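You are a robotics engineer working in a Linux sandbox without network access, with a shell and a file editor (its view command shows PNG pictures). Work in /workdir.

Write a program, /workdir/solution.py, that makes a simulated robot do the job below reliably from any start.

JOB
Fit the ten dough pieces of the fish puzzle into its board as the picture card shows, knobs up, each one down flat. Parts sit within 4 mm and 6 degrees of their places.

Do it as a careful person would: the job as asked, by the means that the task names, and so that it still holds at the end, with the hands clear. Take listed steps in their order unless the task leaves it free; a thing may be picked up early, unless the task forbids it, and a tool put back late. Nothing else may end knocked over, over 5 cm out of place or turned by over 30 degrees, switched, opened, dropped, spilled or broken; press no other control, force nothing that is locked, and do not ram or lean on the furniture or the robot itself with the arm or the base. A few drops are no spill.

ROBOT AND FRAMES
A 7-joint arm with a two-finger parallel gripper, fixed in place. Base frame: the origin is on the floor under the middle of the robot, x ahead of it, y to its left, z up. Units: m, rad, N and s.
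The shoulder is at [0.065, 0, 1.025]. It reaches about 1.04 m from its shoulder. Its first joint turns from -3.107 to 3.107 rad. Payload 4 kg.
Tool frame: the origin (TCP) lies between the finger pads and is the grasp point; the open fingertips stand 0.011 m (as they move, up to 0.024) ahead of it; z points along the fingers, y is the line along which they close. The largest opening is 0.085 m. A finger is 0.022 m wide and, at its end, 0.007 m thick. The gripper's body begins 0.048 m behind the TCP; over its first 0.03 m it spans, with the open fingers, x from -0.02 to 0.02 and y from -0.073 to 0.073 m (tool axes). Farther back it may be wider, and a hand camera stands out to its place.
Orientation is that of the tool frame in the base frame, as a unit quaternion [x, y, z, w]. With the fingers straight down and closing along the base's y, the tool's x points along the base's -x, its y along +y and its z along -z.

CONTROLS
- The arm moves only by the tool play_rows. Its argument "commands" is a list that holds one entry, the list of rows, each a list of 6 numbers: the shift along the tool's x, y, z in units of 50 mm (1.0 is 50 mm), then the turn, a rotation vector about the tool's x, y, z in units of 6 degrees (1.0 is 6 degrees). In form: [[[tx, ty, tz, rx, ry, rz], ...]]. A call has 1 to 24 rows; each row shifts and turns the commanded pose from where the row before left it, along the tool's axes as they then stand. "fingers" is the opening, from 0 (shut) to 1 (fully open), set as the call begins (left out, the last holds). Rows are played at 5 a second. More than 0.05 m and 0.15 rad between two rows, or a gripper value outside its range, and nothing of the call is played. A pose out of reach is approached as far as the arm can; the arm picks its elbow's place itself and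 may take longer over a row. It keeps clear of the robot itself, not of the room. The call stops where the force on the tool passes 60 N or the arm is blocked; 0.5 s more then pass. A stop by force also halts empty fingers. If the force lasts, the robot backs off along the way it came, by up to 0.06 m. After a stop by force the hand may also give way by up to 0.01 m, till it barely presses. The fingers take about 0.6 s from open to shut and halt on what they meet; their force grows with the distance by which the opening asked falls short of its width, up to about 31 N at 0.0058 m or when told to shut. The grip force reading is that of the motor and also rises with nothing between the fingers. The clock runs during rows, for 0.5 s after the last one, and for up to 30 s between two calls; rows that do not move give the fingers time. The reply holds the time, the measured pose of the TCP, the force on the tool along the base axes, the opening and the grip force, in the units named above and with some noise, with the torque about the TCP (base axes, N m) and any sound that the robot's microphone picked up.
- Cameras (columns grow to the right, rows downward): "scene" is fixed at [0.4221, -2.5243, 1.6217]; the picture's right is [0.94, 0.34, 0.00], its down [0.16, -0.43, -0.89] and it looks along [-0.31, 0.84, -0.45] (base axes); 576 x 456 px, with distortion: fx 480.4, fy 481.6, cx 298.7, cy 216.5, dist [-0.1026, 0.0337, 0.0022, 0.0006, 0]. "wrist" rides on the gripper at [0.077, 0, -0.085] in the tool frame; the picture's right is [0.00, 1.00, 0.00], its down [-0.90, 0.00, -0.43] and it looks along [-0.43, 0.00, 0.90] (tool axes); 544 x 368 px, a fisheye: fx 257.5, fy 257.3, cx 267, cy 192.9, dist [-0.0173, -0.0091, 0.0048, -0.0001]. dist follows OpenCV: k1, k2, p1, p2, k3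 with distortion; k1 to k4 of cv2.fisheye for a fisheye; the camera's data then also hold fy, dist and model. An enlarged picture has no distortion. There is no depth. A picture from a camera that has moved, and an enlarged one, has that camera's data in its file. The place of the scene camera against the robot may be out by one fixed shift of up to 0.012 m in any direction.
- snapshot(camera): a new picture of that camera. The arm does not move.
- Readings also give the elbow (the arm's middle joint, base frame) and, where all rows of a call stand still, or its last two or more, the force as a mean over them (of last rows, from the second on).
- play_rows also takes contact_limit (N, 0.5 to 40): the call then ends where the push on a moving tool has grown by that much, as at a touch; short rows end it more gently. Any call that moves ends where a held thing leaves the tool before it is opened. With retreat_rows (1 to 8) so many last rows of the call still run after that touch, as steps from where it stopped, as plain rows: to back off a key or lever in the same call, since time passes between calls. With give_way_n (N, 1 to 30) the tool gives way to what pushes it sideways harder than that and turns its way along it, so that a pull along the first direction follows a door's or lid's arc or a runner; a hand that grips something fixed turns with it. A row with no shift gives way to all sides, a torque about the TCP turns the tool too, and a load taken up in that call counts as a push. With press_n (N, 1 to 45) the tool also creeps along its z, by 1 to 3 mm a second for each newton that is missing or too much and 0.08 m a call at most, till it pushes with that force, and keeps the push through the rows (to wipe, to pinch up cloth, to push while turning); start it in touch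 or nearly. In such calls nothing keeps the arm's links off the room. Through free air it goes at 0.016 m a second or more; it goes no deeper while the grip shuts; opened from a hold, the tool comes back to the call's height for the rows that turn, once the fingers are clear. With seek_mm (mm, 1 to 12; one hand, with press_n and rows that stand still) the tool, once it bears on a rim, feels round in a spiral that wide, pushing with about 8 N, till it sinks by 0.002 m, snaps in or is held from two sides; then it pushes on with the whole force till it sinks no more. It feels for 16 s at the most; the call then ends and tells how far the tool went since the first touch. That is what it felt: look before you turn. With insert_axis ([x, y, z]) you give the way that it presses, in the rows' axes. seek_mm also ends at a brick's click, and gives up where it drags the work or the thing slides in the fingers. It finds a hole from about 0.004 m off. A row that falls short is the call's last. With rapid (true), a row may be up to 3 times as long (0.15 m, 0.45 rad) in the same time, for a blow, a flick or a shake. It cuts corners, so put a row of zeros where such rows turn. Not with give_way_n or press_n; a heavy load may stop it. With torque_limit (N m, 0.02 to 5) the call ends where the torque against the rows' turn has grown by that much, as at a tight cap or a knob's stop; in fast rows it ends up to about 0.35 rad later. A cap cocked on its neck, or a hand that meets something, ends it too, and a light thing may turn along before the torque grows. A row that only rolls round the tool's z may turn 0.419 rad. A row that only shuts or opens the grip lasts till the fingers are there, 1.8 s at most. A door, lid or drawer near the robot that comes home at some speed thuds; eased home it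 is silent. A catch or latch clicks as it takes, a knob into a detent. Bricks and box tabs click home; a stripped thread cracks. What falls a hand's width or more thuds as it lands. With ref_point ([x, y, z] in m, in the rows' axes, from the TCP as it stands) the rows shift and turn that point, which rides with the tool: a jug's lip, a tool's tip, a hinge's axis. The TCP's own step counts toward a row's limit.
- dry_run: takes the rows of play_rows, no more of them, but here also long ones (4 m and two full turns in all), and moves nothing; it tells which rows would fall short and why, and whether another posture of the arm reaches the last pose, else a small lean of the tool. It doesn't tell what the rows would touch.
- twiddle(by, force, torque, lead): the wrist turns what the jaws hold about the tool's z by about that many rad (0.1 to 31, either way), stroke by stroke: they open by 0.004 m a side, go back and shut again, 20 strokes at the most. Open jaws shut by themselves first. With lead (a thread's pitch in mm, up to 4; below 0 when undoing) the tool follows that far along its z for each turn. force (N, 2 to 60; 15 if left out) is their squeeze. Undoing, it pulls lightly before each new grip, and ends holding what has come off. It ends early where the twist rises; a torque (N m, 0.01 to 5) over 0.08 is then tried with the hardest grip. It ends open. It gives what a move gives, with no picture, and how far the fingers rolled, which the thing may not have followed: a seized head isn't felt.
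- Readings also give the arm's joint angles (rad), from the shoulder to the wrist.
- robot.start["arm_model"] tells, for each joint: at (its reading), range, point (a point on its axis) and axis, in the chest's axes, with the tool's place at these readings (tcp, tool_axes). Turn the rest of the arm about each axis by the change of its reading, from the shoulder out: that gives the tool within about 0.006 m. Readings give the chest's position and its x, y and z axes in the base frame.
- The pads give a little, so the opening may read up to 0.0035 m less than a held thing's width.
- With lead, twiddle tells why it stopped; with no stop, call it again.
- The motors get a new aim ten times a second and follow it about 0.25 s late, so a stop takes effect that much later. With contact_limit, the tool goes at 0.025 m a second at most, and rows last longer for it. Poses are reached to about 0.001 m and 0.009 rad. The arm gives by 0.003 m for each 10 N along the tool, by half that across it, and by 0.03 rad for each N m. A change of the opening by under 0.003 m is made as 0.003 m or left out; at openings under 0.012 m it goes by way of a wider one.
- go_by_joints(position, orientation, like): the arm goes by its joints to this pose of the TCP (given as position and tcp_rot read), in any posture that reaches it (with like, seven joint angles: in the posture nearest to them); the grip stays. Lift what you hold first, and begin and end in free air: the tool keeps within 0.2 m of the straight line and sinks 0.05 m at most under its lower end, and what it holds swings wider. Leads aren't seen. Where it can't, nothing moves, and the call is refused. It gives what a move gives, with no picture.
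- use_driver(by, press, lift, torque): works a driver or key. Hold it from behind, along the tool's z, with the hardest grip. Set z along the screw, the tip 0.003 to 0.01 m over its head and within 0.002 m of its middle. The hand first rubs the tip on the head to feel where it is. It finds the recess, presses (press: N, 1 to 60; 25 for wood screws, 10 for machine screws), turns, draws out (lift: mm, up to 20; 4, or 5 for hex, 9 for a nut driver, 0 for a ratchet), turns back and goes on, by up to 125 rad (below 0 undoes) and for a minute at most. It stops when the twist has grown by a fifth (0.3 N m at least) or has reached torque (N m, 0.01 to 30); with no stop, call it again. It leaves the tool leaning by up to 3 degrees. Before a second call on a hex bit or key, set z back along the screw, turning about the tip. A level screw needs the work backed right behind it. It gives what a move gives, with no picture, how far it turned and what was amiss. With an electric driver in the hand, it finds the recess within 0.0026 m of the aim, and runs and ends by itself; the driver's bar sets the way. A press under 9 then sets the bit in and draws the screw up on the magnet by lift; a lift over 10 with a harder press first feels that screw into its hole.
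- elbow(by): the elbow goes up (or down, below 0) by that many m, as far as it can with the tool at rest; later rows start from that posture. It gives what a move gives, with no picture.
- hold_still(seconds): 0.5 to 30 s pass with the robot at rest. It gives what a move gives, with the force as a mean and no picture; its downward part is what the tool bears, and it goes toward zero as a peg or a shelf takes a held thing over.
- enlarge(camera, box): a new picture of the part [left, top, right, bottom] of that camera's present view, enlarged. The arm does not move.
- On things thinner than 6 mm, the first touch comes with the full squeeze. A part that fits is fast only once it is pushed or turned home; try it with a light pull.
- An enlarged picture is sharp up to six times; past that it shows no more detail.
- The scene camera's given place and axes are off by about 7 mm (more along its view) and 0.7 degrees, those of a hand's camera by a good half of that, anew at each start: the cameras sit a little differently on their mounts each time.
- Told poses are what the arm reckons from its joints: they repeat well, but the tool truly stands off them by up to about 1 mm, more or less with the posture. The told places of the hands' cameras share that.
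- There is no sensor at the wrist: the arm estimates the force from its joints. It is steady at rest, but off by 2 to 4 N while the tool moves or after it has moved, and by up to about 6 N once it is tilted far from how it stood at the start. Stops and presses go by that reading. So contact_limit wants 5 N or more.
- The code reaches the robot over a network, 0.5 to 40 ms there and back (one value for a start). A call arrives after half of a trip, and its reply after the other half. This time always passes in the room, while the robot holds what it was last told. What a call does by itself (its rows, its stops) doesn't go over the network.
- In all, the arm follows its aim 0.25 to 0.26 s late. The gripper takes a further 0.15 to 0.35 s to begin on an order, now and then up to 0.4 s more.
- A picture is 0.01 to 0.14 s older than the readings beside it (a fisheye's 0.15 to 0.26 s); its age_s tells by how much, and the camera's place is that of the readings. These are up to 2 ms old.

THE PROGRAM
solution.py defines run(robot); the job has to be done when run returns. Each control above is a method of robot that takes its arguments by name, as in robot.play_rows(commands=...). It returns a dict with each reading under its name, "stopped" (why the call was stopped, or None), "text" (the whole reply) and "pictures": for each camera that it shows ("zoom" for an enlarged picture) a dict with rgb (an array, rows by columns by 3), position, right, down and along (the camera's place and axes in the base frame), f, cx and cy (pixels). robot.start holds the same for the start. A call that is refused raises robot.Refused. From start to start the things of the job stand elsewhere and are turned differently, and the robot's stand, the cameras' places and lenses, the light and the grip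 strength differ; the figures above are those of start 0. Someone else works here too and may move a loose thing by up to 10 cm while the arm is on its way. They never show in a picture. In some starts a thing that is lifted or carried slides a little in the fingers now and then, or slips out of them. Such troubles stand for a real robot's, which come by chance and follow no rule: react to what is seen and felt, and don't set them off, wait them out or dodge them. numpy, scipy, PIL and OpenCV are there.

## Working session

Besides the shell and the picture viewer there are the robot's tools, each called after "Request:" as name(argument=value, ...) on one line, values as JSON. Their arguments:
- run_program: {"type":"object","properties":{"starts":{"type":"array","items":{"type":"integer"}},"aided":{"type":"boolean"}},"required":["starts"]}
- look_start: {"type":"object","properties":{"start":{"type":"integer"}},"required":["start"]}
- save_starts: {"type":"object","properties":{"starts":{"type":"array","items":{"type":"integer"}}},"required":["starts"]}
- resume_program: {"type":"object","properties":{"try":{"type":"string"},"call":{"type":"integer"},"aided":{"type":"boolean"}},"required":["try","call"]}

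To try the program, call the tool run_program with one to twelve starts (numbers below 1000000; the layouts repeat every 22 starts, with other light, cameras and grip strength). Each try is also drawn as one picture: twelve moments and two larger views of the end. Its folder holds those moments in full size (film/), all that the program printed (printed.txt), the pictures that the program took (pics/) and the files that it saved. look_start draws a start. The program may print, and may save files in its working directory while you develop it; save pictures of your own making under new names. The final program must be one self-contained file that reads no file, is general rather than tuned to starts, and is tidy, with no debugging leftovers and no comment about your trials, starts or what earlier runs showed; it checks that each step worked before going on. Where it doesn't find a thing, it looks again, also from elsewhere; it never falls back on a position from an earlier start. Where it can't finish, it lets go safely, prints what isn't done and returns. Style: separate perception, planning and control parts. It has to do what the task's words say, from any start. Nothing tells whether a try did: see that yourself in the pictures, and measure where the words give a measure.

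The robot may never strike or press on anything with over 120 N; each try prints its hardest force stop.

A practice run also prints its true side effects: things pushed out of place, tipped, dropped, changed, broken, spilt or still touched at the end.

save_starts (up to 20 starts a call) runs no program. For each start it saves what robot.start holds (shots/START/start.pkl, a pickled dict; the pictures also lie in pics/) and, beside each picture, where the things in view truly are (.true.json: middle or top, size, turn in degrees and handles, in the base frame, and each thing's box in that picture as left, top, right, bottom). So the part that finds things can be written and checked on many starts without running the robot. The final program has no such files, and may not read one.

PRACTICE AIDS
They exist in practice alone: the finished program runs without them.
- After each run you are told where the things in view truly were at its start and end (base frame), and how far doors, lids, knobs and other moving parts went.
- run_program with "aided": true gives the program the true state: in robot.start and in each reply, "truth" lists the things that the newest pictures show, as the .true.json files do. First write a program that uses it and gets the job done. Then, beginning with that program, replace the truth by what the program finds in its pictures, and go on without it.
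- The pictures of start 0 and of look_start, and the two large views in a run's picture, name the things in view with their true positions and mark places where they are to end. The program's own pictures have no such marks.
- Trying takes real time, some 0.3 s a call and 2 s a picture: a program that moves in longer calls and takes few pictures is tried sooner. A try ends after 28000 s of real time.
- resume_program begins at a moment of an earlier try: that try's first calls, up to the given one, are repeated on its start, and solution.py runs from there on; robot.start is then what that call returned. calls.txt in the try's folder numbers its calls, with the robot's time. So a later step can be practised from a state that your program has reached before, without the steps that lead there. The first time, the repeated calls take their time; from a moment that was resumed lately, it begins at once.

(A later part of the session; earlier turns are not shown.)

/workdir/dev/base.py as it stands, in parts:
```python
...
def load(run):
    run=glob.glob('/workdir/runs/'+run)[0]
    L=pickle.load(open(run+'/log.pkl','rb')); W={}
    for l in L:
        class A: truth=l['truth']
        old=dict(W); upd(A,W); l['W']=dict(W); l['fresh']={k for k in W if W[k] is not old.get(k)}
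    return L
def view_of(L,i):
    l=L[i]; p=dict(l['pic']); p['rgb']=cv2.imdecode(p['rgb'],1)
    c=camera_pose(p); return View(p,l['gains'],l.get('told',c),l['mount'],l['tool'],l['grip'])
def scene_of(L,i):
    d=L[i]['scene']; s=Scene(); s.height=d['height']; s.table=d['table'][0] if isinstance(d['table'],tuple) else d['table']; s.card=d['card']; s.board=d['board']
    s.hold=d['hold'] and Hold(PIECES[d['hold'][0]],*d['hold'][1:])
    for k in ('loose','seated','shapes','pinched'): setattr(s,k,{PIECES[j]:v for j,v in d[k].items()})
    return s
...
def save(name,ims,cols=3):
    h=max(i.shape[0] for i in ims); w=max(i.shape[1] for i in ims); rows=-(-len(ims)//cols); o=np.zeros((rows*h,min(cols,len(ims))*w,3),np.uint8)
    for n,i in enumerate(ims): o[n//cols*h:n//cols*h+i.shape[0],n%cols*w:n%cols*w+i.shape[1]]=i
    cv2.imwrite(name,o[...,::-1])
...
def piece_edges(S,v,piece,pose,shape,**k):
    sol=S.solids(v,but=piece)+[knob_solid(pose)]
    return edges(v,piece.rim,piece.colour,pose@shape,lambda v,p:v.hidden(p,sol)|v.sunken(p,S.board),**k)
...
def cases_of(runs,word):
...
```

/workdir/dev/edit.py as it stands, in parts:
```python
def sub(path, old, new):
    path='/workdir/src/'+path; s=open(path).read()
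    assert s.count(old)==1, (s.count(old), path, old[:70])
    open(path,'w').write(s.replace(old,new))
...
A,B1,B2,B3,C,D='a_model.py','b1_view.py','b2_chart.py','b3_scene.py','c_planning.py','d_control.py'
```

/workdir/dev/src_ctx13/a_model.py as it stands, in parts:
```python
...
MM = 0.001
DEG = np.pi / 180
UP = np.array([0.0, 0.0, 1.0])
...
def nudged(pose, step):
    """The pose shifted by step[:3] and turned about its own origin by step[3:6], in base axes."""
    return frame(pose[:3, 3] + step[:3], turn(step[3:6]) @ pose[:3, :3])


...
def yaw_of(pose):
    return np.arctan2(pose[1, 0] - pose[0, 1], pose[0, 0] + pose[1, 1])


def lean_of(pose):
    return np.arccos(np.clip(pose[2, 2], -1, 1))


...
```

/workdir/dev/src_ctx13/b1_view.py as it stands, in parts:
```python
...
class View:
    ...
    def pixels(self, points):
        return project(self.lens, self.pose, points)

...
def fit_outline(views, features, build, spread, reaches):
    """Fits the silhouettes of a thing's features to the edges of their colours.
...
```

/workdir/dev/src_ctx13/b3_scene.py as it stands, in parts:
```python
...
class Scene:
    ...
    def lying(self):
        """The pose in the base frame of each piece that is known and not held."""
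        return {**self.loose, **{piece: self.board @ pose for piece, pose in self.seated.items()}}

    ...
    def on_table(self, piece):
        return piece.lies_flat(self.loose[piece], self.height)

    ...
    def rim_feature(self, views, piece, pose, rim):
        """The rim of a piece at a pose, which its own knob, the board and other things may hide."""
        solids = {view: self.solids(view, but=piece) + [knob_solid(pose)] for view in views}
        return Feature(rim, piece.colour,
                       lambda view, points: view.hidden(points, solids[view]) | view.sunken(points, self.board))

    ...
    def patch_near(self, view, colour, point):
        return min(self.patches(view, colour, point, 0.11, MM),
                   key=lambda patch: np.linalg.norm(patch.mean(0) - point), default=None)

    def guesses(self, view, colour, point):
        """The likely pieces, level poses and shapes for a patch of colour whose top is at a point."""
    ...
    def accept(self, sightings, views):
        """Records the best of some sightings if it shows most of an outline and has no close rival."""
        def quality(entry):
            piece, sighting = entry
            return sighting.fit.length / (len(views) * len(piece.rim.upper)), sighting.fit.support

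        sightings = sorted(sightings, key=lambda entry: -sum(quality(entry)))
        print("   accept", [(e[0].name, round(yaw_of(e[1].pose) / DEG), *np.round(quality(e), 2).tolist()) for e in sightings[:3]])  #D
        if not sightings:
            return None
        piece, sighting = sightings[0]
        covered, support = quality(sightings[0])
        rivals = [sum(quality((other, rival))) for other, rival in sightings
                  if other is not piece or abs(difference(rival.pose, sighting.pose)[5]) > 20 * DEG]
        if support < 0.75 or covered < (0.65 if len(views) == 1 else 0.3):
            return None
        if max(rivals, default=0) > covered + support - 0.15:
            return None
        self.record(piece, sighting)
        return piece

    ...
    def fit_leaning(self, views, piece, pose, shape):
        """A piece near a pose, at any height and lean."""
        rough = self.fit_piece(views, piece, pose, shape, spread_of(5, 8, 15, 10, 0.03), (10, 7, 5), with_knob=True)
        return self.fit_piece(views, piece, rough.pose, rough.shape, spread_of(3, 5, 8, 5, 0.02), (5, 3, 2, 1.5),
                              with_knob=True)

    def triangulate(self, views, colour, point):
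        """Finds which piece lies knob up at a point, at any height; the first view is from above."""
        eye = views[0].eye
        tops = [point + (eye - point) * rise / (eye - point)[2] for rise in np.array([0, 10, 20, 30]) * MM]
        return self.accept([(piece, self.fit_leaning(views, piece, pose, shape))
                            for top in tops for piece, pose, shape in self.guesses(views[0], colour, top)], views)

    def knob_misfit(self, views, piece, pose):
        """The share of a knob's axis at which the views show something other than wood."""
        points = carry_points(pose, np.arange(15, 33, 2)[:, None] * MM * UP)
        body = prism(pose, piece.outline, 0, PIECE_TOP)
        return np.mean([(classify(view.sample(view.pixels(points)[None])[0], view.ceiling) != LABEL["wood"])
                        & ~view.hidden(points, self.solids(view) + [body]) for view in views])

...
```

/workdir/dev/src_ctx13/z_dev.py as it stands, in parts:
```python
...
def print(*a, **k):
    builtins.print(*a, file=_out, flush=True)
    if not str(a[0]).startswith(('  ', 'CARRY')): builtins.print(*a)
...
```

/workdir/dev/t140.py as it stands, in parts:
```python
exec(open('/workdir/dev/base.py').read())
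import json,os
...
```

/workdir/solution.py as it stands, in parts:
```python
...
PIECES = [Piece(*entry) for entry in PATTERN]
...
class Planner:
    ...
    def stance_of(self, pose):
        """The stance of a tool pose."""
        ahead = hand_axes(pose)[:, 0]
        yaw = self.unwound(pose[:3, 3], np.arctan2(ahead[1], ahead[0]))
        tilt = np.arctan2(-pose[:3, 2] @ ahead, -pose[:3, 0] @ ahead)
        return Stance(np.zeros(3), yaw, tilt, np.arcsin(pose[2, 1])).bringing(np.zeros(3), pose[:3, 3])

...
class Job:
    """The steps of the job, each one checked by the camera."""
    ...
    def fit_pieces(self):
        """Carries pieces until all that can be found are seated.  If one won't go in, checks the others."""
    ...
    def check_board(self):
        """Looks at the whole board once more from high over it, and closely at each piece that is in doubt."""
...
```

View /tmp/v.png

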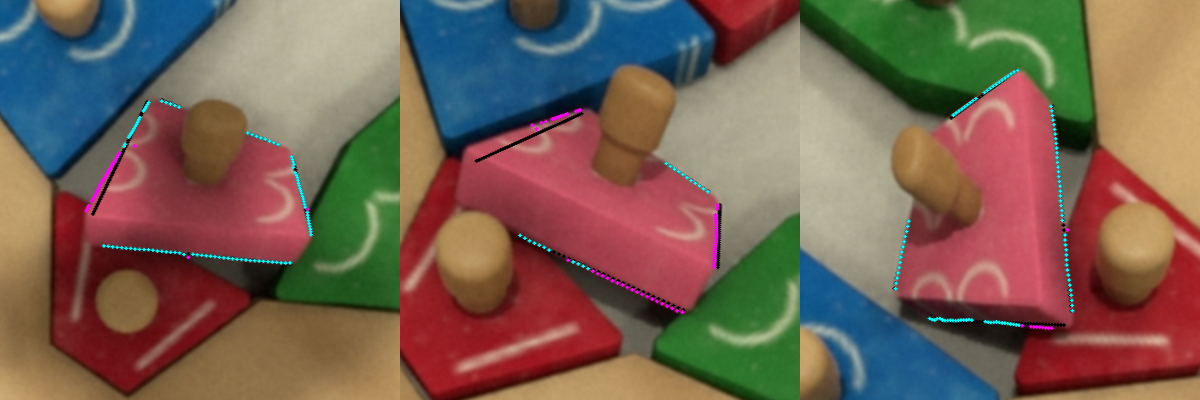

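```bash
cd /workdir && for f in $(grep -l tumbled runs/*/out.txt); do echo == $f; grep -B4 'tumbled' $f | grep -E 'accept|tumbled' | cut -c1-150 | head -8; done
```

```text
== runs/048_start14/out.txt
   accept [('red belly fin', -26, 0.67, 0.79), ('red belly fin', -26, 0.66, 0.78), ('red belly fin', -138, 0.61, 0.74)]
   tumbled red belly fin -0.62 [0.409 0.404 0.76 ] [ 0.79  0.18 -0.59] 126
   accept [('red belly fin', -25, 0.62, 0.74), ('red belly fin', -25, 0.62, 0.74), ('red belly fin', -24, 0.64, 0.69)]
   tumbled red belly fin -0.68 [0.413 0.404 0.758] [ 0.74  0.24 -0.62] 129
   accept [('orange lower tail', 135, 0.5, 0.56), ('orange lower tail', 135, 0.5, 0.55), ('orange lower tail', 135, 0.5, 0.55)]
   tumbled orange lower tail -0.69 [0.072 0.535 0.743] [ 1.    0.05 -0.  ] 90
== runs/048_start20/out.txt
   accept [('purple upper tail', -2, 0.33, 0.44), ('purple upper tail', 0, 0.32, 0.43), ('purple upper tail', 2, 0.32, 0.38)]
   tumbled purple upper tail -0.53 [0.709 0.435 0.746] [-0.59  0.81 -0.02] 91
   accept [('orange upper middle', 153, 0.57, 0.61), ('orange upper middle', 153, 0.57, 0.6), ('orange upper middle', 153, 0.57, 0.6)]
   tumbled orange upper middle -0.64 [0.225 0.5   0.757] [-0.57  0.37 -0.73] 137
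== runs/050_start14/out.txt
   accept [('orange upper middle', 98, 0.47, 0.66), ('orange upper middle', 98, 0.47, 0.65), ('orange upper middle', 98, 0.47, 0.6)]
   tumbled orange upper middle -2.57 [-0.004  0.502  0.753] [ 0.99  0.13 -0.  ] 90
   accept [('orange upper middle', 0, 0.37, 0.5), ('orange upper middle', 98, 0.32, 0.48), ('orange upper middle', 4, 0.33, 0.45)]
   tumbled orange upper middle -2.69 [-0.003  0.503  0.753] [0.99 0.12 0.02] 89
   accept [('orange upper middle', 3, 0.29, 0.61), ('orange lower tail', 179, 0.33, 0.35), ('orange upper middle', 4, 0.29, 0.38)]
   tumbled orange upper middle -2.41 [-0.004  0.502  0.753] [0.99 0.12 0.  ] 90
   accept [('orange upper middle', 134, 0.58, 0.62), ('orange upper middle', 134, 0.58, 0.62), ('orange upper middle', 134, 0.58, 0.61)]
   tumbled orange upper middle -1.08 [-0.025  0.486  0.755] [-0.73 -0.24 -0.64] 130
== runs/050_start20/out.txt
   accept [('red upper front', 167, 0.76, 0.84), ('red upper front', 167, 0.75, 0.84), ('red upper front', 167, 0.75, 0.84)]
   tumbled red upper front -0.35 [0.562 0.097 0.757] [-0.73  0.03 -0.68] 133
   accept [('blue top fin', 76, 0.7, 0.75), ('blue top fin', 76, 0.7, 0.75), ('blue top fin', 76, 0.7, 0.75)]
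   tumbled blue lower front -1.25 [0.635 0.108 0.754] [-0.61  0.79  0.01] 90
   accept [('red belly fin', -9, 0.38, 0.4), ('red belly fin', 114, 0.29, 0.46), ('red belly fin', -9, 0.36, 0.38)]
   tumbled red belly fin -0.54 [0.643 0.101 0.745] [-0.07  1.    0.  ] 90
   accept [('pink lower middle', 49, 0.07, 0.12), ('pink lower middle', 36, 0.05, 0.09), ('pink lower middle', -46, 0.06, 0.07)]
   tumbled pink lower middle -3.19 [0.541 0.447 0.722] [ 0.41 -0.89 -0.19] 101
== runs/051_start24/out.txt
   accept [('orange lower tail', 118, 0.45, 0.51), ('orange lower tail', 118, 0.45, 0.51), ('orange lower tail', 118, 0.44, 0.51)]
   tumbled orange lower tail -0.64 [0.356 0.353 0.754] [ 0.72 -0.37 -0.58] 126
== runs/051_start26/out.txt
   accept [('orange lower tail', 106, 0.39, 0.45), ('orange lower tail', 105, 0.38, 0.43), ('orange lower tail', -115, 0.38, 0.41)]
   tumbled orange lower tail -0.29 [0.474 0.375 0.76 ] [ 0.38 -0.93 -0.01] 91
== runs/072_start59/out.txt
   tumbled blue lower front -0.32 [0.491 0.41  0.77 ] [-0.15 -0.81 -0.57] 125
== runs/072_start63/out.txt
   tumbled purple upper tail -0.75 [0.638 0.336 0.743] [-0.03  0.28  0.96] 16
   tumbled purple upper tail -0.81 [0.638 0.336 0.743] [-0.03  0.26  0.96] 15
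   tumbled purple upper tail -0.77 [0.638 0.336 0.742] [-0.03  0.28  0.96] 16
   tumbled purple upper tail -0.83 [0.639 0.336 0.743] [-0.04  0.28  0.96] 16
   tumbled purple upper tail -0.79 [0.638 0.336 0.743] [-0.04  0.29  0.96] 17
   tumbled purple upper tail -0.92 [0.638 0.336 0.743] [-0.03  0.28  0.96] 16
   tumbled purple upper tail -0.8 [0.638 0.336 0.742] [-0.03  0.24  0.97] 14
== runs/073_start71/out.txt
   tumbled green rear -0.49 [0.344 0.484 0.758] [-0.38  0.92  0.01] 90
== runs/084_start85/out.txt
   tumbled yellow head -0.54 [0.486 0.453 0.737] [0.   0.04 1.  ] 2
== runs/091_start130/out.txt
   accept [('orange upper middle', 171, 0.59, 0.66), ('orange upper middle', 171, 0.59, 0.66), ('orange upper middle', 171, 0.59, 0.66)]
   tumbled orange upper middle -0.87 [0.265 0.544 0.728] [-0.1   0.04  0.99] 6
== runs/092_start106/out.txt
   tumbled red belly fin -2.86 [0.726 0.456 0.788] [ 0.79  0.55 -0.26] 105
```

```bash
cd /workdir && cat > dev/t_tumb.py <<'E'
exec(open('/workdir/dev/base.py').read())
import builtins,io,contextlib
from multiprocessing import Pool
runs='048_start14 048_start20 050_start14 050_start20 051_start24 051_start26 072_start59 072_start63 073_start71 084_start85 091_start130 092_start106'.split()
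def one(run):
    out=[]
    for name,L,i,t in cases_of([run],'tumbled'):
        try:
            S=scene_of(L,i); vs=[view_of(L,j) for j in (i-2,i-1,i)]
            colour=t.split()[1]
            xyz=np.array([float(x) for x in t[t.index('[')+1:t.index(']')].split()])
            with contextlib.redirect_stdout(io.StringIO()):
                point=S.patch_near(vs[0],colour,xyz).mean(0)
                eye=vs[0].eye; tops=[point+(eye-point)*r/(eye-point)[2] for r in np.array([0,10,20,30])*MM]
                G=[(p,S.fit_leaning(vs,p,pose,shape)) for top in tops for p,pose,shape in S.guesses(vs[0],colour,top)]
            G.sort(key=lambda e:-(e[1].fit.support+e[1].fit.length/3/len(e[0].rim.upper)))
            line=f'{run} {i} {t.split("[")[0][11:]} lean {t.split()[-1]} |'
            for p,s in G[:1]: line+=f' {p.name} sup {s.fit.support:.2f} cov {s.fit.length/3/len(p.rim.upper):.2f} extra {s.fit.extra} lean {lean_of(s.pose)/DEG:.0f} misfit {S.knob_misfit(vs,p,s.pose):.2f}'
            out.append(line)
        except Exception as e: out.append(f'{run} {i} ERR {e!r}')
    return out
with Pool(4) as P:
    for o in P.map(one,runs): print('\n'.join(o))
E
nproc; timeout 550 python dev/t_tumb.py | cut -c1-170
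```

```text
2
048_start14 44 red belly fin -0.62  lean 126 | red belly fin sup 0.69 cov 0.62 extra 0 lean 48 misfit 0.96
048_start14 48 red belly fin -0.68  lean 129 | red belly fin sup 0.62 cov 0.56 extra 0 lean 46 misfit 0.93
048_start14 120 orange lower tail -0.69  lean 90 | orange lower tail sup 0.41 cov 0.38 extra 0 lean 10 misfit 0.89
048_start20 39 purple upper tail -0.53  lean 91 | purple upper tail sup 0.31 cov 0.24 extra 3 lean 28 misfit 0.78
048_start20 118 orange upper middle -0.64  lean 137 | orange upper middle sup 0.60 cov 0.56 extra 1 lean 43 misfit 0.44
050_start14 66 orange upper middle -2.57  lean 90 | orange upper middle sup 0.46 cov 0.28 extra 7 lean 2 misfit 0.00
050_start14 71 orange upper middle -2.69  lean 89 | orange lower tail sup 0.97 cov 0.84 extra 55 lean 1 misfit 0.00
050_start14 95 orange upper middle -2.41  lean 90 | orange upper middle sup 0.56 cov 0.47 extra 13 lean 1 misfit 0.00
050_start14 104 orange upper middle -1.08  lean 130 | orange upper middle sup 0.50 cov 0.47 extra 0 lean 46 misfit 0.59
050_start14 164 blue top fin -0.58  lean 89 | blue top fin sup 0.28 cov 0.27 extra 0 lean 18 misfit 1.00
050_start14 169 blue top fin -0.46  lean 92 | blue top fin sup 0.27 cov 0.27 extra 1 lean 9 misfit 0.74
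050_start14 187 orange lower tail -0.65  lean 88 | orange lower tail sup 0.35 cov 0.30 extra 1 lean 14 misfit 0.85
050_start14 192 orange lower tail -1.94  lean 91 | orange lower tail sup 0.30 cov 0.28 extra 3 lean 5 misfit 0.81
050_start20 29 red upper front -0.35  lean 133 | red upper front sup 0.85 cov 0.85 extra 0 lean 45 misfit 0.96
050_start20 65 blue lower front -1.25  lean 90 | blue lower front sup 0.97 cov 0.52 extra 1 lean 2 misfit 0.00
050_start20 86 red belly fin -0.54  lean 90 | red belly fin sup 0.27 cov 0.25 extra 0 lean 4 misfit 1.00
050_start20 102 pink lower middle -3.19  lean 101 | pink lower middle sup 0.13 cov 0.04 extra 10 lean 8 misfit 0.00
050_start20 105 pink lower middle -17.44  lean 103 | pink lower middle sup 0.19 cov 0.06 extra 0 lean 7 misfit 0.00
050_start20 108 pink lower middle -1.52  lean 89 | pink lower middle sup 0.30 cov 0.28 extra 0 lean 24 misfit 0.96
050_start20 179 orange upper middle -2.92  lean 88 | orange upper middle sup 0.31 cov 0.29 extra 2 lean 23 misfit 1.00
050_start20 184 orange upper middle -2.57  lean 89 | orange upper middle sup 0.32 cov 0.32 extra 7 lean 20 misfit 0.48
050_start20 205 orange upper middle -2.26  lean 91 | orange upper middle sup 0.28 cov 0.28 extra 10 lean 19 misfit 0.56
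050_start20 210 orange upper middle -2.68  lean 90 | orange upper middle sup 0.31 cov 0.29 extra 0 lean 24 misfit 0.93
050_start20 215 orange upper middle -2.62  lean 89 | orange upper middle sup 0.30 cov 0.30 extra 8 lean 26 misfit 0.44
050_start20 236 orange upper middle -2.71  lean 90 | orange upper middle sup 0.26 cov 0.26 extra 8 lean 20 misfit 0.56
050_start20 241 orange upper middle -2.59  lean 89 | orange upper middle sup 0.31 cov 0.31 extra 6 lean 19 misfit 0.52
050_start20 266 orange upper middle -2.73  lean 90 | orange upper middle sup 0.38 cov 0.36 extra 4 lean 55 misfit 0.26
050_start20 271 orange upper middle -2.56  lean 90 | orange upper middle sup 0.30 cov 0.30 extra 8 lean 17 misfit 0.56
050_start20 290 orange upper middle -2.76  lean 90 | orange upper middle sup 0.32 cov 0.31 extra 6 lean 21 misfit 0.59
050_start20 295 orange upper middle -2.58  lean 90 | orange upper middle sup 0.31 cov 0.31 extra 8 lean 18 misfit 0.52
050_start20 316 orange upper middle -2.79  lean 90 | orange upper middle sup 0.42 cov 0.38 extra 1 lean 53 misfit 0.33
050_start20 321 orange upper middle -2.57  lean 89 | orange upper middle sup 0.31 cov 0.31 extra 6 lean 25 misfit 0.41
050_start20 346 orange upper middle -2.71  lean 90 | orange upper middle sup 0.29 cov 0.29 extra 10 lean 19 misfit 0.56
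050_start20 351 orange upper middle -2.56  lean 90 | orange upper middle sup 0.30 cov 0.30 extra 6 lean 17 misfit 0.56
050_start20 378 orange upper middle -2.59  lean 91 | orange upper middle sup 0.32 cov 0.32 extra 11 lean 28 misfit 0.63
050_start20 383 orange upper middle -2.61  lean 89 | orange upper middle sup 0.32 cov 0.32 extra 7 lean 21 misfit 0.48
051_start24 59 orange lower tail -0.64  lean 126 | orange lower tail sup 0.49 cov 0.43 extra 0 lean 22 misfit 0.89
051_start26 33 orange lower tail -0.29  lean 91 | orange lower tail sup 0.37 cov 0.32 extra 1 lean 41 misfit 0.96
072_start59 76 blue lower front -0.32  lean 125 | blue lower front sup 0.67 cov 0.46 extra 1 lean 40 misfit 0.67
072_start63 110 purple upper tail -0.75  lean 16 | purple upper tail sup 0.99 cov 0.66 extra 70 lean 1 misfit 0.00
072_start63 114 purple upper tail -0.81  lean 15 | purple upper tail sup 0.91 cov 0.53 extra 62 lean 1 misfit 0.00
072_start63 118 purple upper tail -0.77  lean 16 | purple upper tail sup 0.87 cov 0.52 extra 60 lean 0 misfit 0.00
072_start63 138 purple upper tail -0.83  lean 16 | purple upper tail sup 0.98 cov 0.58 extra 61 lean 1 misfit 0.00
072_start63 142 purple upper tail -0.79  lean 17 | purple upper tail sup 0.96 cov 0.56 extra 59 lean 1 misfit 0.00
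072_start63 163 purple upper tail -0.92  lean 16 | purple upper tail sup 0.97 cov 0.57 extra 60 lean 1 misfit 0.00
072_start63 167 purple upper tail -0.8  lean 14 | purple upper tail sup 0.96 cov 0.57 extra 60 lean 1 misfit 0.00
073_start71 31 green rear -0.49  lean 90 | green rear sup 0.42 cov 0.31 extra 8 lean 21 misfit 0.26
084_start85 46 yellow head -0.54  lean 2 | yellow head sup 0.74 cov 0.64 extra 72 lean 0 misfit 0.00
091_start130 82 orange upper middle -0.87  lean 6 | orange upper middle sup 0.70 cov 0.65 extra 34 lean 1 misfit 0.00
092_start106 40 red belly fin -2.86  lean 105 | red belly fin sup 0.33 cov 0.31 extra 1 lean 52 misfit 0.89
```

```bash
cd /workdir && cat dev/edit.py dev/xb.sh; cat > dev/t_tumb2.py <<'E'
exec(open('/workdir/dev/base.py').read())
import builtins,io,contextlib
from multiprocessing import Pool
runs='048_start14 048_start20 050_start14 050_start20 051_start24 051_start26 072_start59 072_start63 073_start71 084_start85 091_start130 092_start106'.split()
def one(run):
    out=[]
    for name,L,i,t in cases_of([run],'tumbled'):
        if run=='050_start20' and i>185 or run=='072_start63' and i>115: continue
        S=scene_of(L,i); vs=[view_of(L,j) for j in (i-2,i-1,i)]
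        colour=t.split()[1]
        xyz=np.array([float(x) for x in t[t.index('[')+1:t.index(']')].split()])
        with contextlib.redirect_stdout(io.StringIO()):
            point=S.patch_near(vs[0],colour,xyz).mean(0)
            p=S.triangulate(vs[:2],colour,point)
        out.append(f'{run} {i} {" ".join(t.split()[1:4])} lean {t.split()[-1]} | '+(f'{p.name} {lean_of(S.lying()[p])/DEG:.0f}' if p else '-'))
    return out
with Pool(2) as P:
    for o in P.map(one,runs): print('\n'.join(o))
E
timeout 550 python dev/t_tumb2.py > /tmp/before.txt; grep -v -e '| -' /tmp/before.txt; wc -l /tmp/before.txt
```

```text
def sub(path, old, new):
    path='/workdir/src/'+path; s=open(path).read()
    assert s.count(old)==1, (s.count(old), path, old[:70])
    open(path,'w').write(s.replace(old,new))
def between(path, a, b, new):
    path='/workdir/src/'+path; s=open(path).read()
    assert s.count(a)==1, (s.count(a), a); i=s.index(a); j=s.index(b,i+1)
    open(path,'w').write(s[:i]+new+s[j:])
A,B1,B2,B3,C,D='a_model.py','b1_view.py','b2_chart.py','b3_scene.py','c_planning.py','d_control.py'
#!/bin/bash
cd /workdir; cat src/a_model.py src/b1_view.py src/b2_chart.py src/b3_scene.py src/c_planning.py src/d_control.py dev/x_head.py $1 > solution.py; python -m py_compile solution.py
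048_start14 48 red belly fin lean 129 | red belly fin 34
050_start14 71 orange upper middle lean 89 | orange lower tail 0
050_start20 65 blue lower front lean 90 | blue top fin 0
072_start63 110 purple upper tail lean 16 | purple upper tail 0
072_start63 114 purple upper tail lean 15 | purple upper tail 0
30 /tmp/before.txt
```

```bash
cd /workdir && python - <<'E'
exec(open('dev/edit.py').read())
sub(B3,'''        """Records the best of some sightings if it shows most of an outline and has no close rival."""
''','''        """Records the best of some sightings if it shows most of an outline and has no close rival.

        A dented outline fits less well, so less of it will do where the knob is plain to see.
        """
''')
sub(B3,'''        if support < 0.75 or covered < (0.65 if len(views) == 1 else 0.3):
''','''        knob_seen = sighting.fit.extra >= 10 * len(views)
        if support < (0.55 if knob_seen else 0.75) or covered < (0.65 if len(views) == 1 else 0.3):
''')
sub(B3,'''        return self.accept([(piece, self.fit_leaning(views, piece, pose, shape))
                            for top in tops for piece, pose, shape in self.guesses(views[0], colour, top)], views)
''','''        sightings = [(piece, self.fit_leaning(views, piece, pose, shape))
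                     for top in tops for piece, pose, shape in self.guesses(views[0], colour, top)]
        return self.accept([(piece, sighting) for piece, sighting in sightings
                            if self.knob_misfit(views, piece, sighting.pose) < 0.5], views)
''')
E
timeout 550 python dev/t_tumb2.py > /tmp/after.txt; diff /tmp/before.txt /tmp/after.txt; python dev/t140.py 2>&1 | sed -n 19,23p | cut -c1-200; cat dev/x_head.py | head -40
```

```text
2c2
< 048_start14 48 red belly fin lean 129 | red belly fin 34
---
> 048_start14 48 red belly fin lean 129 | -
28,29c28,29
< 084_start85 46 yellow head -0.54 lean 2 | -
< 091_start130 82 orange upper middle lean 6 | -
---
> 084_start85 46 yellow head -0.54 lean 2 | yellow head 0
> 091_start130 82 orange upper middle lean 6 | orange upper middle 0
   board [ 0.07 -0.22 -0.13  0.17 -0.14  0.11] 0.69 588
   accept [('pink lower middle', -19, 0.59, 0.68), ('pink lower middle', -19, 0.59, 0.68), ('pink lower middle', -19, 0.59, 0.68)]
<__main__.Piece object at 0x7f7fb284d220>
Traceback (most recent call last):
  File "/workdir/dev/t140.py", line 36, in <module>

import pickle, builtins
K = np.array([1e3, 1e3, 1e3, 57.3, 57.3, 57.3])
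np.set_printoptions(precision=3, suppress=True, linewidth=200, legacy='1.25')
def show(s): return f"{np.round(s.fit.params*np.r_[K,100],2)} {s.fit.support:.2f} {s.fit.length}"
def print(*a,**k): pass
out=open('out.txt','w')
def log(*a): builtins.print(*a,file=out,flush=True)
def truth_pose(t,piece=None):
    T=flat(*t['centre'][:2],t['foot_top_z'][0],t['yaw']*DEG)
    if piece is not None: T=T@flat(*-(piece.outline.min(0)+piece.outline.max(0))/2,0,0)
    return T
SIZES=np.array([[0.062,0.093],[0.056,0.058],[0.056,0.064],[0.056,0.062],[0.056,0.064],[0.047,0.09],[0.05,0.055],[0.044,0.06],[0.066,0.042],[0.054,0.042]])
def upd(A,W):
    for t in A.truth or []:
        if t['name']=='puzzle board': W['board']=truth_pose(t)
        if t['name']=='puzzle piece':
            k=min(range(10),key=lambda i:abs(SIZES[i]-t['size'][:2]).sum()); c=[i for i in range(10) if abs(SIZES[i]-t['size'][:2]).sum()<0.0005]
            if len(c)>1:
                if all(i in W for i in c): k=min(c,key=lambda i:np.linalg.norm(W[i][:2,3]-t['centre'][:2]))
                else: k=[i for i in c if i not in W][0]
            W[k]=truth_pose(t,PIECES[k]); W[k,'t']=t
```

Request:
save_starts(starts=[140])

```text
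shots/140: start.pkl, pics/000_scene.true.json, pics/000_wrist.true.json
```

```bash
cd /workdir && cat dev/build.sh && dev/build.sh && cat >> solution.py <<'E'

class Resumed(Proxy):
    def __init__(s, robot):
        super().__init__(robot)
        first = pickle.load(open('/workdir/shots/140/start.pkl', 'rb'))
        s.now = robot.start; s.start = first
def run(robot):
    p = Resumed(robot); job = p.job = Job(p); sc = job.scene
    job.arm.readings = p.last = robot.hold_still(seconds=0.5); job.arm.stance = job.planner.stance_of(job.arm.pose())
    d = pickle.load(open('/workdir/dev/s140.pkl', 'rb')); pink = PIECES[4]
    job.camera.mount, job.camera.gains = d['mount'], d['g']
    sc.board, sc.height, sc.table, sc.card = d['board'], d['height'], d['table'], d['card']
    sc.shapes[pink], sc.pinched[pink] = d['shape'], d['pinched']
    for q in PIECES:
        if q not in (pink, PIECES[3]): sc.seated[q] = q.place
    job.last_seen[pink] = d['point']; job.attempts[pink] = 3
    try:
        job.check_board(); job.fit_pieces(); job.check_board()
    finally:
        pickle.dump(_LOG, open('log.pkl', 'wb'))
        builtins.print('seated', len(sc.seated), 'attempts', list(job.attempts.values()))
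E
cp /tmp/s140.pkl dev/s140.pkl; python -m py_compile solution.py
```

```text
#!/bin/bash
cd /workdir
if [ "$1" = final ]; then
  cat src/a_model.py src/b1_view.py src/b2_chart.py src/b3_scene.py src/c_planning.py src/d_control.py | grep -v '#D$' > solution.py
else
  cat src/a_model.py src/b1_view.py src/b2_chart.py src/b3_scene.py src/c_planning.py src/d_control.py src/z_dev.py > solution.py
fi
python -m py_compile solution.py && wc -l solution.py
2063 solution.py
```

Request:
resume_program(try="093_start140", call=463)

```text
start 140: the program ran to its end; ended at 874 s after 410 calls; force stops 0; side effects: none; picture: runs/095_start140/film.png
truly, at the start (base frame, m): puzzle board middle [0.504, 0.394, 0.738], turned -48.0 degrees; puzzle piece middle [0.769, 0.308, 0.747], turned -122.0 degrees; puzzle piece middle [0.347, 0.291, 0.747], turned -165.0 degrees; puzzle piece middle [0.665, 0.04, 0.747], turned 44.0 degrees; puzzle piece middle [0.434, 0.704, 0.747], turned 154.0 degrees; puzzle piece middle [0.408, 0.183, 0.747], turned 102.0 degrees; puzzle piece middle [0.224, 0.508, 0.747], turned -62.0 degrees; puzzle piece middle [0.492, 0.119, 0.747], turned 171.0 degrees; puzzle piece middle [0.239, 0.349, 0.747], turned -14.0 degrees; puzzle piece middle [0.692, 0.226, 0.747], turned 180.0 degrees; puzzle piece middle [0.347, 0.556, 0.747], turned -110.0 degrees
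truly, at the end (base frame, m): puzzle board middle [0.504, 0.394, 0.738], turned -48.0 degrees; puzzle piece middle [0.442, 0.464, 0.755], turned -48.0 degrees; puzzle piece middle [0.497, 0.446, 0.755], turned -47.0 degrees; puzzle piece middle [0.456, 0.409, 0.755], turned -48.0 degrees; puzzle piece middle [0.53, 0.406, 0.755], turned -47.0 degrees; puzzle piece middle [0.548, 0.148, 0.747], turned -46.0 degrees; puzzle piece middle [0.54, 0.357, 0.755], turned -47.0 degrees; puzzle piece middle [0.59, 0.338, 0.755], turned -48.0 degrees; puzzle piece middle [0.547, 0.303, 0.755], turned -49.0 degrees; puzzle piece middle [0.567, 0.432, 0.755], turned -48.0 degrees; puzzle piece middle [0.458, 0.342, 0.755], turned -48.0 degrees; picture card middle [0.773, 0.54, 0.858], turned -45.0 degrees
truly, parts that move: mini oven door turns from 0 (shut) to 88 (open) degrees: -0 at the start, -0 to -0 on the way, -0 at the end
The pink lower middle: it is not where it was.
The pink lower middle: it is not where it was.
The pink lower middle: its edge is not between the fingers.
The pink lower middle: it is not where it was.
The pink lower middle: it has slid in the fingers.
The pink lower middle: it is not where it was.
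The pink lower middle: it is not where it was.
The pink lower middle: it is not where it was.
seated 9 attempts [0, 0, 0, 1, 12, 0, 0, 0, 0, 0]
```

```bash
cd /workdir && grep -v -E 'travel|neighbour|board \[' runs/095_start140/out.txt | grep -v '  pic' | sed -n '9,200p' | grep -v -E 'confirm (yel|red|blue|gre|pur|ora)' | cut -c1-165 | head -90
```

```text
   accept [('orange upper middle', 154, 0.75, 0.86), ('orange upper middle', -19, 0.27, 0.3), ('orange upper middle', -19, 0.26, 0.29)]
   accept [('pink lower middle', -19, 0.68, 0.75), ('pink lower middle', -19, 0.69, 0.73), ('pink lower middle', -19, 0.66, 0.75)]
CARRY pink lower middle 5.9 8 True t 517.8
   loose [-0.25  0.27  0.    0.   -0.    0.88 -0.  ] 0.89 87+0 [0.93 0.58 1.   1.  ]
   pinch 10.48 0.0118 3.8
   steady 0.0115 2.5
   pinched [-0.16  0.36  0.    0.    0.    0.31 -2.07] 0.86 32+0
   held [-0.04 -0.09 -0.   -0.    0.    0.01 -0.15] 0.89 33+0
   confirm pink lower middle [-0.09 -1.32 -0.   -0.   -0.   -0.1  -0.39] 0.73 110+0 [ 0.12  0.02  0.19 -0.86  0.37  0.04 -0.53] 0.75 112+39
CARRY pink lower middle 0.5 8 False t 566.8
   loose [ 0.23  0.48  0.   -0.   -0.   -0.12  0.  ] 0.69 76+0 [0.94 0.58 1.   1.  ]
The pink lower middle: it is not where it was.
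   accept [('pink lower middle', 12, 0.75, 0.75), ('pink lower middle', 12, 0.73, 0.73), ('pink lower middle', 12, 0.7, 0.7)]
   accept [('pink lower middle', 12, 0.75, 0.75), ('pink lower middle', 12, 0.73, 0.73), ('pink lower middle', 11, 0.55, 0.55)]
CARRY pink lower middle 0.5 8 False t 581.7
   loose [-0.32  0.85  0.   -0.   -0.   -0.34  0.  ] 0.68 75+0 [0.95 0.58 1.   1.  ]
The pink lower middle: it is not where it was.
   accept [('pink lower middle', 12, 0.75, 0.75), ('pink lower middle', 12, 0.72, 0.72), ('pink lower middle', 12, 0.71, 0.71)]
   accept [('pink lower middle', -43, 0.02, 0.37), ('pink lower middle', -146, 0.06, 0.1), ('pink lower middle', -147, 0.07, 0.09)]
   tumbled pink lower middle -3.21 [0.492 0.444 0.762] [ 0.48 -0.68 -0.56] 124
CARRY pink lower middle 0.0 0 True t 639.4
   edge [-144.    0.  -34.] 124
   pinch 9.73 0.01 0.6
   steady 0.01 0.2
The pink lower middle: its edge is not between the fingers.
   accept [('pink lower middle', 12, 0.52, 0.57), ('pink lower middle', 9, 0.51, 0.56), ('pink lower middle', 7, 0.45, 0.5)]
   accept [('pink lower middle', 12, 0.76, 0.76), ('pink lower middle', 12, 0.75, 0.75), ('pink lower middle', 12, 0.72, 0.72)]
CARRY pink lower middle 0.5 8 False t 673.9
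   loose [ 0.06  0.49  0.   -0.   -0.   -0.2  -0.  ] 0.68 75+0 [0.95 0.58 1.01 1.  ]
The pink lower middle: it is not where it was.
   accept [('pink lower middle', 12, 0.75, 0.75), ('pink lower middle', 12, 0.75, 0.75), ('pink lower middle', 12, 0.74, 0.74)]
CARRY pink lower middle 0.5 8 False t 685.7
   loose [ 0.1   0.49 -0.   -0.    0.   -3.06  0.  ] 0.74 78+0 [0.95 0.58 0.87 1.  ]
   pinch 10.66 0.0107 6.7
   steady 0.0107 6.1
   pinched [-0.25  0.96 -0.01 -0.    0.01  1.28  3.95] 0.75 56+0
   held [ 0.05 -0.02  0.   -0.   -0.    0.11 -0.62] 0.73 55+0
   slid [ 0.83  0.07  0.68 -0.24  2.71 -0.06 -0.56] 0.78 64+0 [ 1.4  0.1  0.2 -0.5  4.3 -0.3  0.2] 0.75 3
   align [ 1.21  0.06 33.47  4.99 -4.5  -2.55] seat [-0.24  0.01 -0.02] slide 2.7 6.1
   held [-0.09  0.01 -0.   -0.    0.    0.01  0.32] 0.80 66+0
   slid [ 0.84  0.11 -0.38 -0.45  2.45  0.02  0.31] 0.77 65+0 [-0.3  0.1 -0.8  0.  -2.2  0.2 -0.5] 0.79 6
   align [-0.53 -0.55 -1.12  1.01  0.76 -0.  ] seat [-0.24  0.01 -0.02] slide 4.0 5.7
   held [ 0.05  0.03  0.   -0.   -0.    0.    0.25] 0.79 66+0
   slid [ 1.1   0.1   0.01 -0.53  3.26 -0.49  0.16] 0.72 68+0 [ 0.8  0.1 -0.4 -0.2  2.2 -0.2  0.2] 0.74 3
   half down 0.0030441856810393686 6.0 [0.3, -0.6, -2.1]
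   held [ 0.04 -0.07  0.   -0.   -0.    0.01 -0.63] 0.72 68+0
   slid [ 0.75  0.05  0.1  -0.39  2.7  -0.4  -0.19] 0.72 69+0 [-0.5  0.1 -1.  -0.2 -3.4  0.2 -1.1] 0.73 3
   align [-0.29  0.67  7.22  5.13 -1.8  -1.02] seat [ 0.1  -0.52  0.05] slide 6.9 5.9
The pink lower middle: it has slid in the fingers.
   held [ 0.02  0.05 -0.   -0.   -0.   -0.02  0.55] 0.74 70+0
   slid [ 1.14  0.11 -0.78 -0.16  2.23 -0.3   0.53] 0.74 71+0 [ 0.9  0.1 -0.5 -0.2  2.3 -0.3  0.1] 0.72 3
   confirm pink lower middle [-0.68 -0.48  0.   -0.    0.    4.21 -0.21] 0.73 110+0 [ 0.08 -0.02  1.38 -0.57  0.63  0.29  0.37] 0.76 114+37
CARRY pink lower middle 1.3 8 False t 741.8
   loose [ 0.72  0.81  0.    0.    0.   -1.28 -0.  ] 0.60 64+0 [0.96 0.58 0.87 1.  ]
The pink lower middle: it is not where it was.
   accept [('pink lower middle', -46, 0.74, 0.74), ('pink lower middle', -46, 0.73, 0.73), ('pink lower middle', -46, 0.72, 0.72)]
   accept [('pink lower middle', -46, 0.78, 0.78), ('pink lower middle', -46, 0.75, 0.75), ('pink lower middle', -46, 0.72, 0.72)]
CARRY pink lower middle 1.3 8 False t 760.0
   loose [ 0.63  0.68  0.    0.    0.   -1.18 -0.  ] 0.53 56+0 [0.96 0.58 0.87 1.  ]
The pink lower middle: it is not where it was.
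   accept [('pink lower middle', -46, 0.73, 0.73), ('pink lower middle', -46, 0.73, 0.73), ('pink lower middle', -46, 0.72, 0.72)]
   accept [('pink lower middle', -46, 0.75, 0.75), ('pink lower middle', -46, 0.71, 0.71), ('pink lower middle', -46, 0.71, 0.71)]
   accept [('pink lower middle', -46, 0.68, 0.71), ('pink lower middle', -46, 0.67, 0.71), ('pink lower middle', -46, 0.67, 0.71)]
CARRY pink lower middle 1.3 8 False t 781.3
   loose [-0.11  1.08  0.    0.    0.   -0.91 -0.  ] 0.58 63+0 [0.95 0.58 0.87 1.  ]
The pink lower middle: it is not where it was.
   accept [('pink lower middle', -46, 0.75, 0.75), ('pink lower middle', -46, 0.75, 0.75), ('pink lower middle', -46, 0.72, 0.72)]
   accept [('pink lower middle', -46, 0.75, 0.75), ('pink lower middle', -46, 0.74, 0.74), ('pink lower middle', -46, 0.5, 0.5)]
CARRY orange upper middle 5.6 24 False t 818.1
   loose [-0.95 -0.37  0.    0.    0.   -0.01  0.  ] 0.85 83+0 [1. 1. 1. 1.]
   pinch 10.9 0.0126 6.4
   steady 0.0118 3.0
   pinched [-0.11  0.5   0.01  0.02  0.02 -0.12 -0.35] 0.83 71+0
   held [ 0.04  0.09  0.    0.   -0.   -0.05  0.09] 0.80 68+0
   align [ 0.39  0.84 33.45  0.27 -0.1  -0.08] seat [0.48 0.09 0.19] slide 1.0 3.1
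   held [0.   0.06 0.   0.   0.   0.01 0.1 ] 0.77 65+0
   slid [-0.52 -0.    0.4   0.87 -0.76 -0.37  1.21] 0.77 65+0 [ 0.6  0.   0.6 -0.1  1.9  0.1  0.8] 0.79 9
   align [-0.68  0.67  0.79  0.88  1.19 -0.45] seat [0.5  0.   0.27] slide 0.9 3.7
   held [ 0.07 -0.1   0.   -0.   -0.    0.11  0.06] 0.80 67+0
   slid [ 1.47 -0.05 -0.1  -0.72  2.68  0.65 -0.64] 0.81 68+0 [-1.2 -0.1 -0.4  0.3 -2.8 -0.2 -0.6] 0.8 9
   half down -0.00023071371343852398 3.3 [0.0, -0.1, -1.1]
   floor [ 0.29  0.35  0.71  0.51 -0.22  0.1 ] [0.44 0.46 0.37] [-3.83  0.6  15.87]
```

```bash
cd /workdir && grep -n -E 'pic .* (inspect|pick|examine)' runs/095_start140/out.txt | awk '{print $3,$4}' | tr '\n' ';'; cat > dev/t_shape.py <<'E'
exec(open('/workdir/dev/base.py').read())
def fit_affine(S,v,piece,pose,shape,reaches=(4,3,2,1.5,1),with_z=False):
    def build(x):
        E=np.zeros((4,4)); E[:2,:2]=[[x[3],x[5]],[x[5],x[4]]]; E[2,2]=x[6]
        return nudged(pose,np.r_[x[:2],0,0,0,x[2]])@(shape+E)
    f=fit_outline([v],[S.rim_feature([v],piece,pose,piece.rim)],build,[3*MM,3*MM,6*DEG,.1,.1,.1,0.2*with_z],reaches)
    x=f.params; sh=shape.copy(); sh[:2,:2]+=[[x[3],x[5]],[x[5],x[4]]]; sh[2,2]+=x[6]
    return nudged(pose,np.r_[x[:2],0,0,0,x[2]]),sh,f
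def axes(sh):
    w,V=np.linalg.eigh(sh[:2,:2]); return f'{w} narrow at {np.degrees(np.arctan2(V[1,0],V[0,0]))%180:.0f} z {sh[2,2]:.2f}'
if __name__=='__main__':
    L=load('095_start140'); pink=PIECES[4]; ims=[]
    for i,l in enumerate(L):
        S=scene_of(L,i)
        if l['tag'] in('inspect','pick') and pink in S.loose and S.on_table(pink):
            v=view_of(L,i)
            for z in (0,1):
                P,sh,f=fit_affine(S,v,pink,S.loose[pink],S.shapes[pink],with_z=z)
                print(i,l['tag'],axes(S.shapes[pink]),'->',axes(sh),round(f.support,2),f.length,round(yaw_of(P)/DEG,1),P[:2,3]*1e3)
            if len(ims)<6:
                c=np.int32(v.pixels(P[:3,3]+0.012*UP)); k=2 if l['tag']=='inspect' else 1; c*=k
                im=piece_edges(S,v,pink,P,sh,k=k,reach=1.5); ims.append(im[max(c[1]-200,0):c[1]+200,max(c[0]-200,0):c[0]+200])
    save('/tmp/v.png',ims)
E
python dev/t_shape.py | head -30
```

```text
9 inspect;10 inspect;13 examine;14 examine;15 pick;16 pick;18 inspect;19 pick;22 examine;23 pick;33 inspect;36 examine;37 examine;38 examine;41 examine;42 pick;45 pick;46 pick;52 inspect;62 inspect;63 pick;66 examine;67 pick;70 examine;71 examine;72 pick;82 inspect;85 examine;86 pick;87 pick;91 inspect;102 inspect;18 inspect [0.58 0.93] narrow at 89 z 1.00 -> [0.58 0.94] narrow at 94 z 1.00 0.91 137 10.3 [544.56 147.14]
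18 inspect [0.58 0.93] narrow at 89 z 1.00 -> [0.58 0.94] narrow at 94 z 1.00 0.91 137 10.3 [544.56 147.14]
19 pick [0.58 0.94] narrow at 89 z 1.00 -> [0.58 0.94] narrow at 94 z 1.00 0.89 94 10.3 [544.36 146.87]
19 pick [0.58 0.94] narrow at 89 z 1.00 -> [0.58 0.94] narrow at 94 z 1.01 0.89 94 10.3 [544.36 146.89]
23 pick [0.58 0.95] narrow at 89 z 1.00 -> [0.58 0.94] narrow at 94 z 1.00 0.9 95 10.3 [544.66 147.03]
23 pick [0.58 0.95] narrow at 89 z 1.00 -> [0.58 0.94] narrow at 94 z 1.00 0.89 94 10.3 [544.66 147.02]
42 pick [0.58 0.95] narrow at 89 z 1.01 -> [0.58 0.94] narrow at 94 z 1.01 0.89 97 10.2 [544.52 146.7 ]
42 pick [0.58 0.95] narrow at 89 z 1.01 -> [0.58 0.94] narrow at 94 z 1.01 0.88 96 10.2 [544.51 146.7 ]
45 pick [0.58 0.95] narrow at 89 z 0.87 -> [0.59 0.95] narrow at 94 z 0.87 0.89 95 10.3 [544.68 146.39]
45 pick [0.58 0.95] narrow at 89 z 0.87 -> [0.59 0.94] narrow at 94 z 0.91 0.9 96 10.3 [544.65 146.52]
46 pick [0.58 0.95] narrow at 89 z 0.87 -> [0.57 0.77] narrow at 94 z 0.87 0.75 56 10.7 [545.4  147.28]
46 pick [0.58 0.95] narrow at 89 z 0.87 -> [0.57 0.77] narrow at 94 z 0.85 0.76 57 10.6 [545.38 147.3 ]
52 inspect [0.58 0.95] narrow at 89 z 0.87 -> [0.58 0.95] narrow at 94 z 0.87 0.91 137 -47.5 [545.26 147.99]
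52 inspect [0.58 0.95] narrow at 89 z 0.87 -> [0.58 0.95] narrow at 94 z 0.87 0.91 137 -47.5 [545.26 147.99]
62 inspect [0.58 0.96] narrow at 89 z 0.87 -> [0.58 0.96] narrow at 89 z 0.87 0.0 0 -45.6 [545.29 148.26]
62 inspect [0.58 0.96] narrow at 89 z 0.87 -> [0.58 0.96] narrow at 89 z 0.87 0.0 0 -45.6 [545.29 148.26]
63 pick [0.58 0.96] narrow at 89 z 0.87 -> [0.59 0.94] narrow at 95 z 0.87 0.79 83 -47.7 [545.14 147.3 ]
63 pick [0.58 0.96] narrow at 89 z 0.87 -> [0.59 0.94] narrow at 95 z 0.88 0.8 84 -47.7 [545.15 147.33]
67 pick [0.58 0.96] narrow at 89 z 0.87 -> [0.59 0.94] narrow at 94 z 0.87 0.79 83 -47.7 [545.17 147.34]
67 pick [0.58 0.96] narrow at 89 z 0.87 -> [0.59 0.94] narrow at 94 z 0.87 0.79 83 -47.7 [545.17 147.35]
72 pick [0.58 0.95] narrow at 89 z 0.87 -> [0.59 0.94] narrow at 94 z 0.87 0.79 83 -47.6 [545.4  147.41]
72 pick [0.58 0.95] narrow at 89 z 0.87 -> [0.59 0.94] narrow at 94 z 0.86 0.79 83 -47.6 [545.38 147.39]
86 pick [0.58 0.96] narrow at 89 z 0.87 -> [0.58 0.96] narrow at 89 z 0.87 0.0 0 -45.7 [545.37 148.2 ]
86 pick [0.58 0.96] narrow at 89 z 0.87 -> [0.58 0.96] narrow at 89 z 0.87 0.0 0 -45.7 [545.37 148.2 ]
87 pick [0.58 0.96] narrow at 89 z 0.87 -> [0.58 0.96] narrow at 89 z 0.87 0.0 0 -45.7 [545.37 148.2 ]
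87 pick [0.58 0.96] narrow at 89 z 0.87 -> [0.58 0.96] narrow at 89 z 0.87 0.0 0 -45.7 [545.37 148.2 ]
91 inspect [0.58 0.96] narrow at 89 z 0.87 -> [0.58 0.96] narrow at 89 z 0.87 0.0 0 -45.7 [545.37 148.2 ]
91 inspect [0.58 0.96] narrow at 89 z 0.87 -> [0.58 0.96] narrow at 89 z 0.87 0.0 0 -45.7 [545.37 148.2 ]
102 inspect [0.58 0.96] narrow at 89 z 0.87 -> [0.58 0.96] narrow at 89 z 0.87 0.0 0 -45.7 [545.37 148.2 ]
102 inspect [0.58 0.96] narrow at 89 z 0.87 -> [0.58 0.96] narrow at 89 z 0.87 0.0 0 -45.7 [545.37 148.2 ]
```

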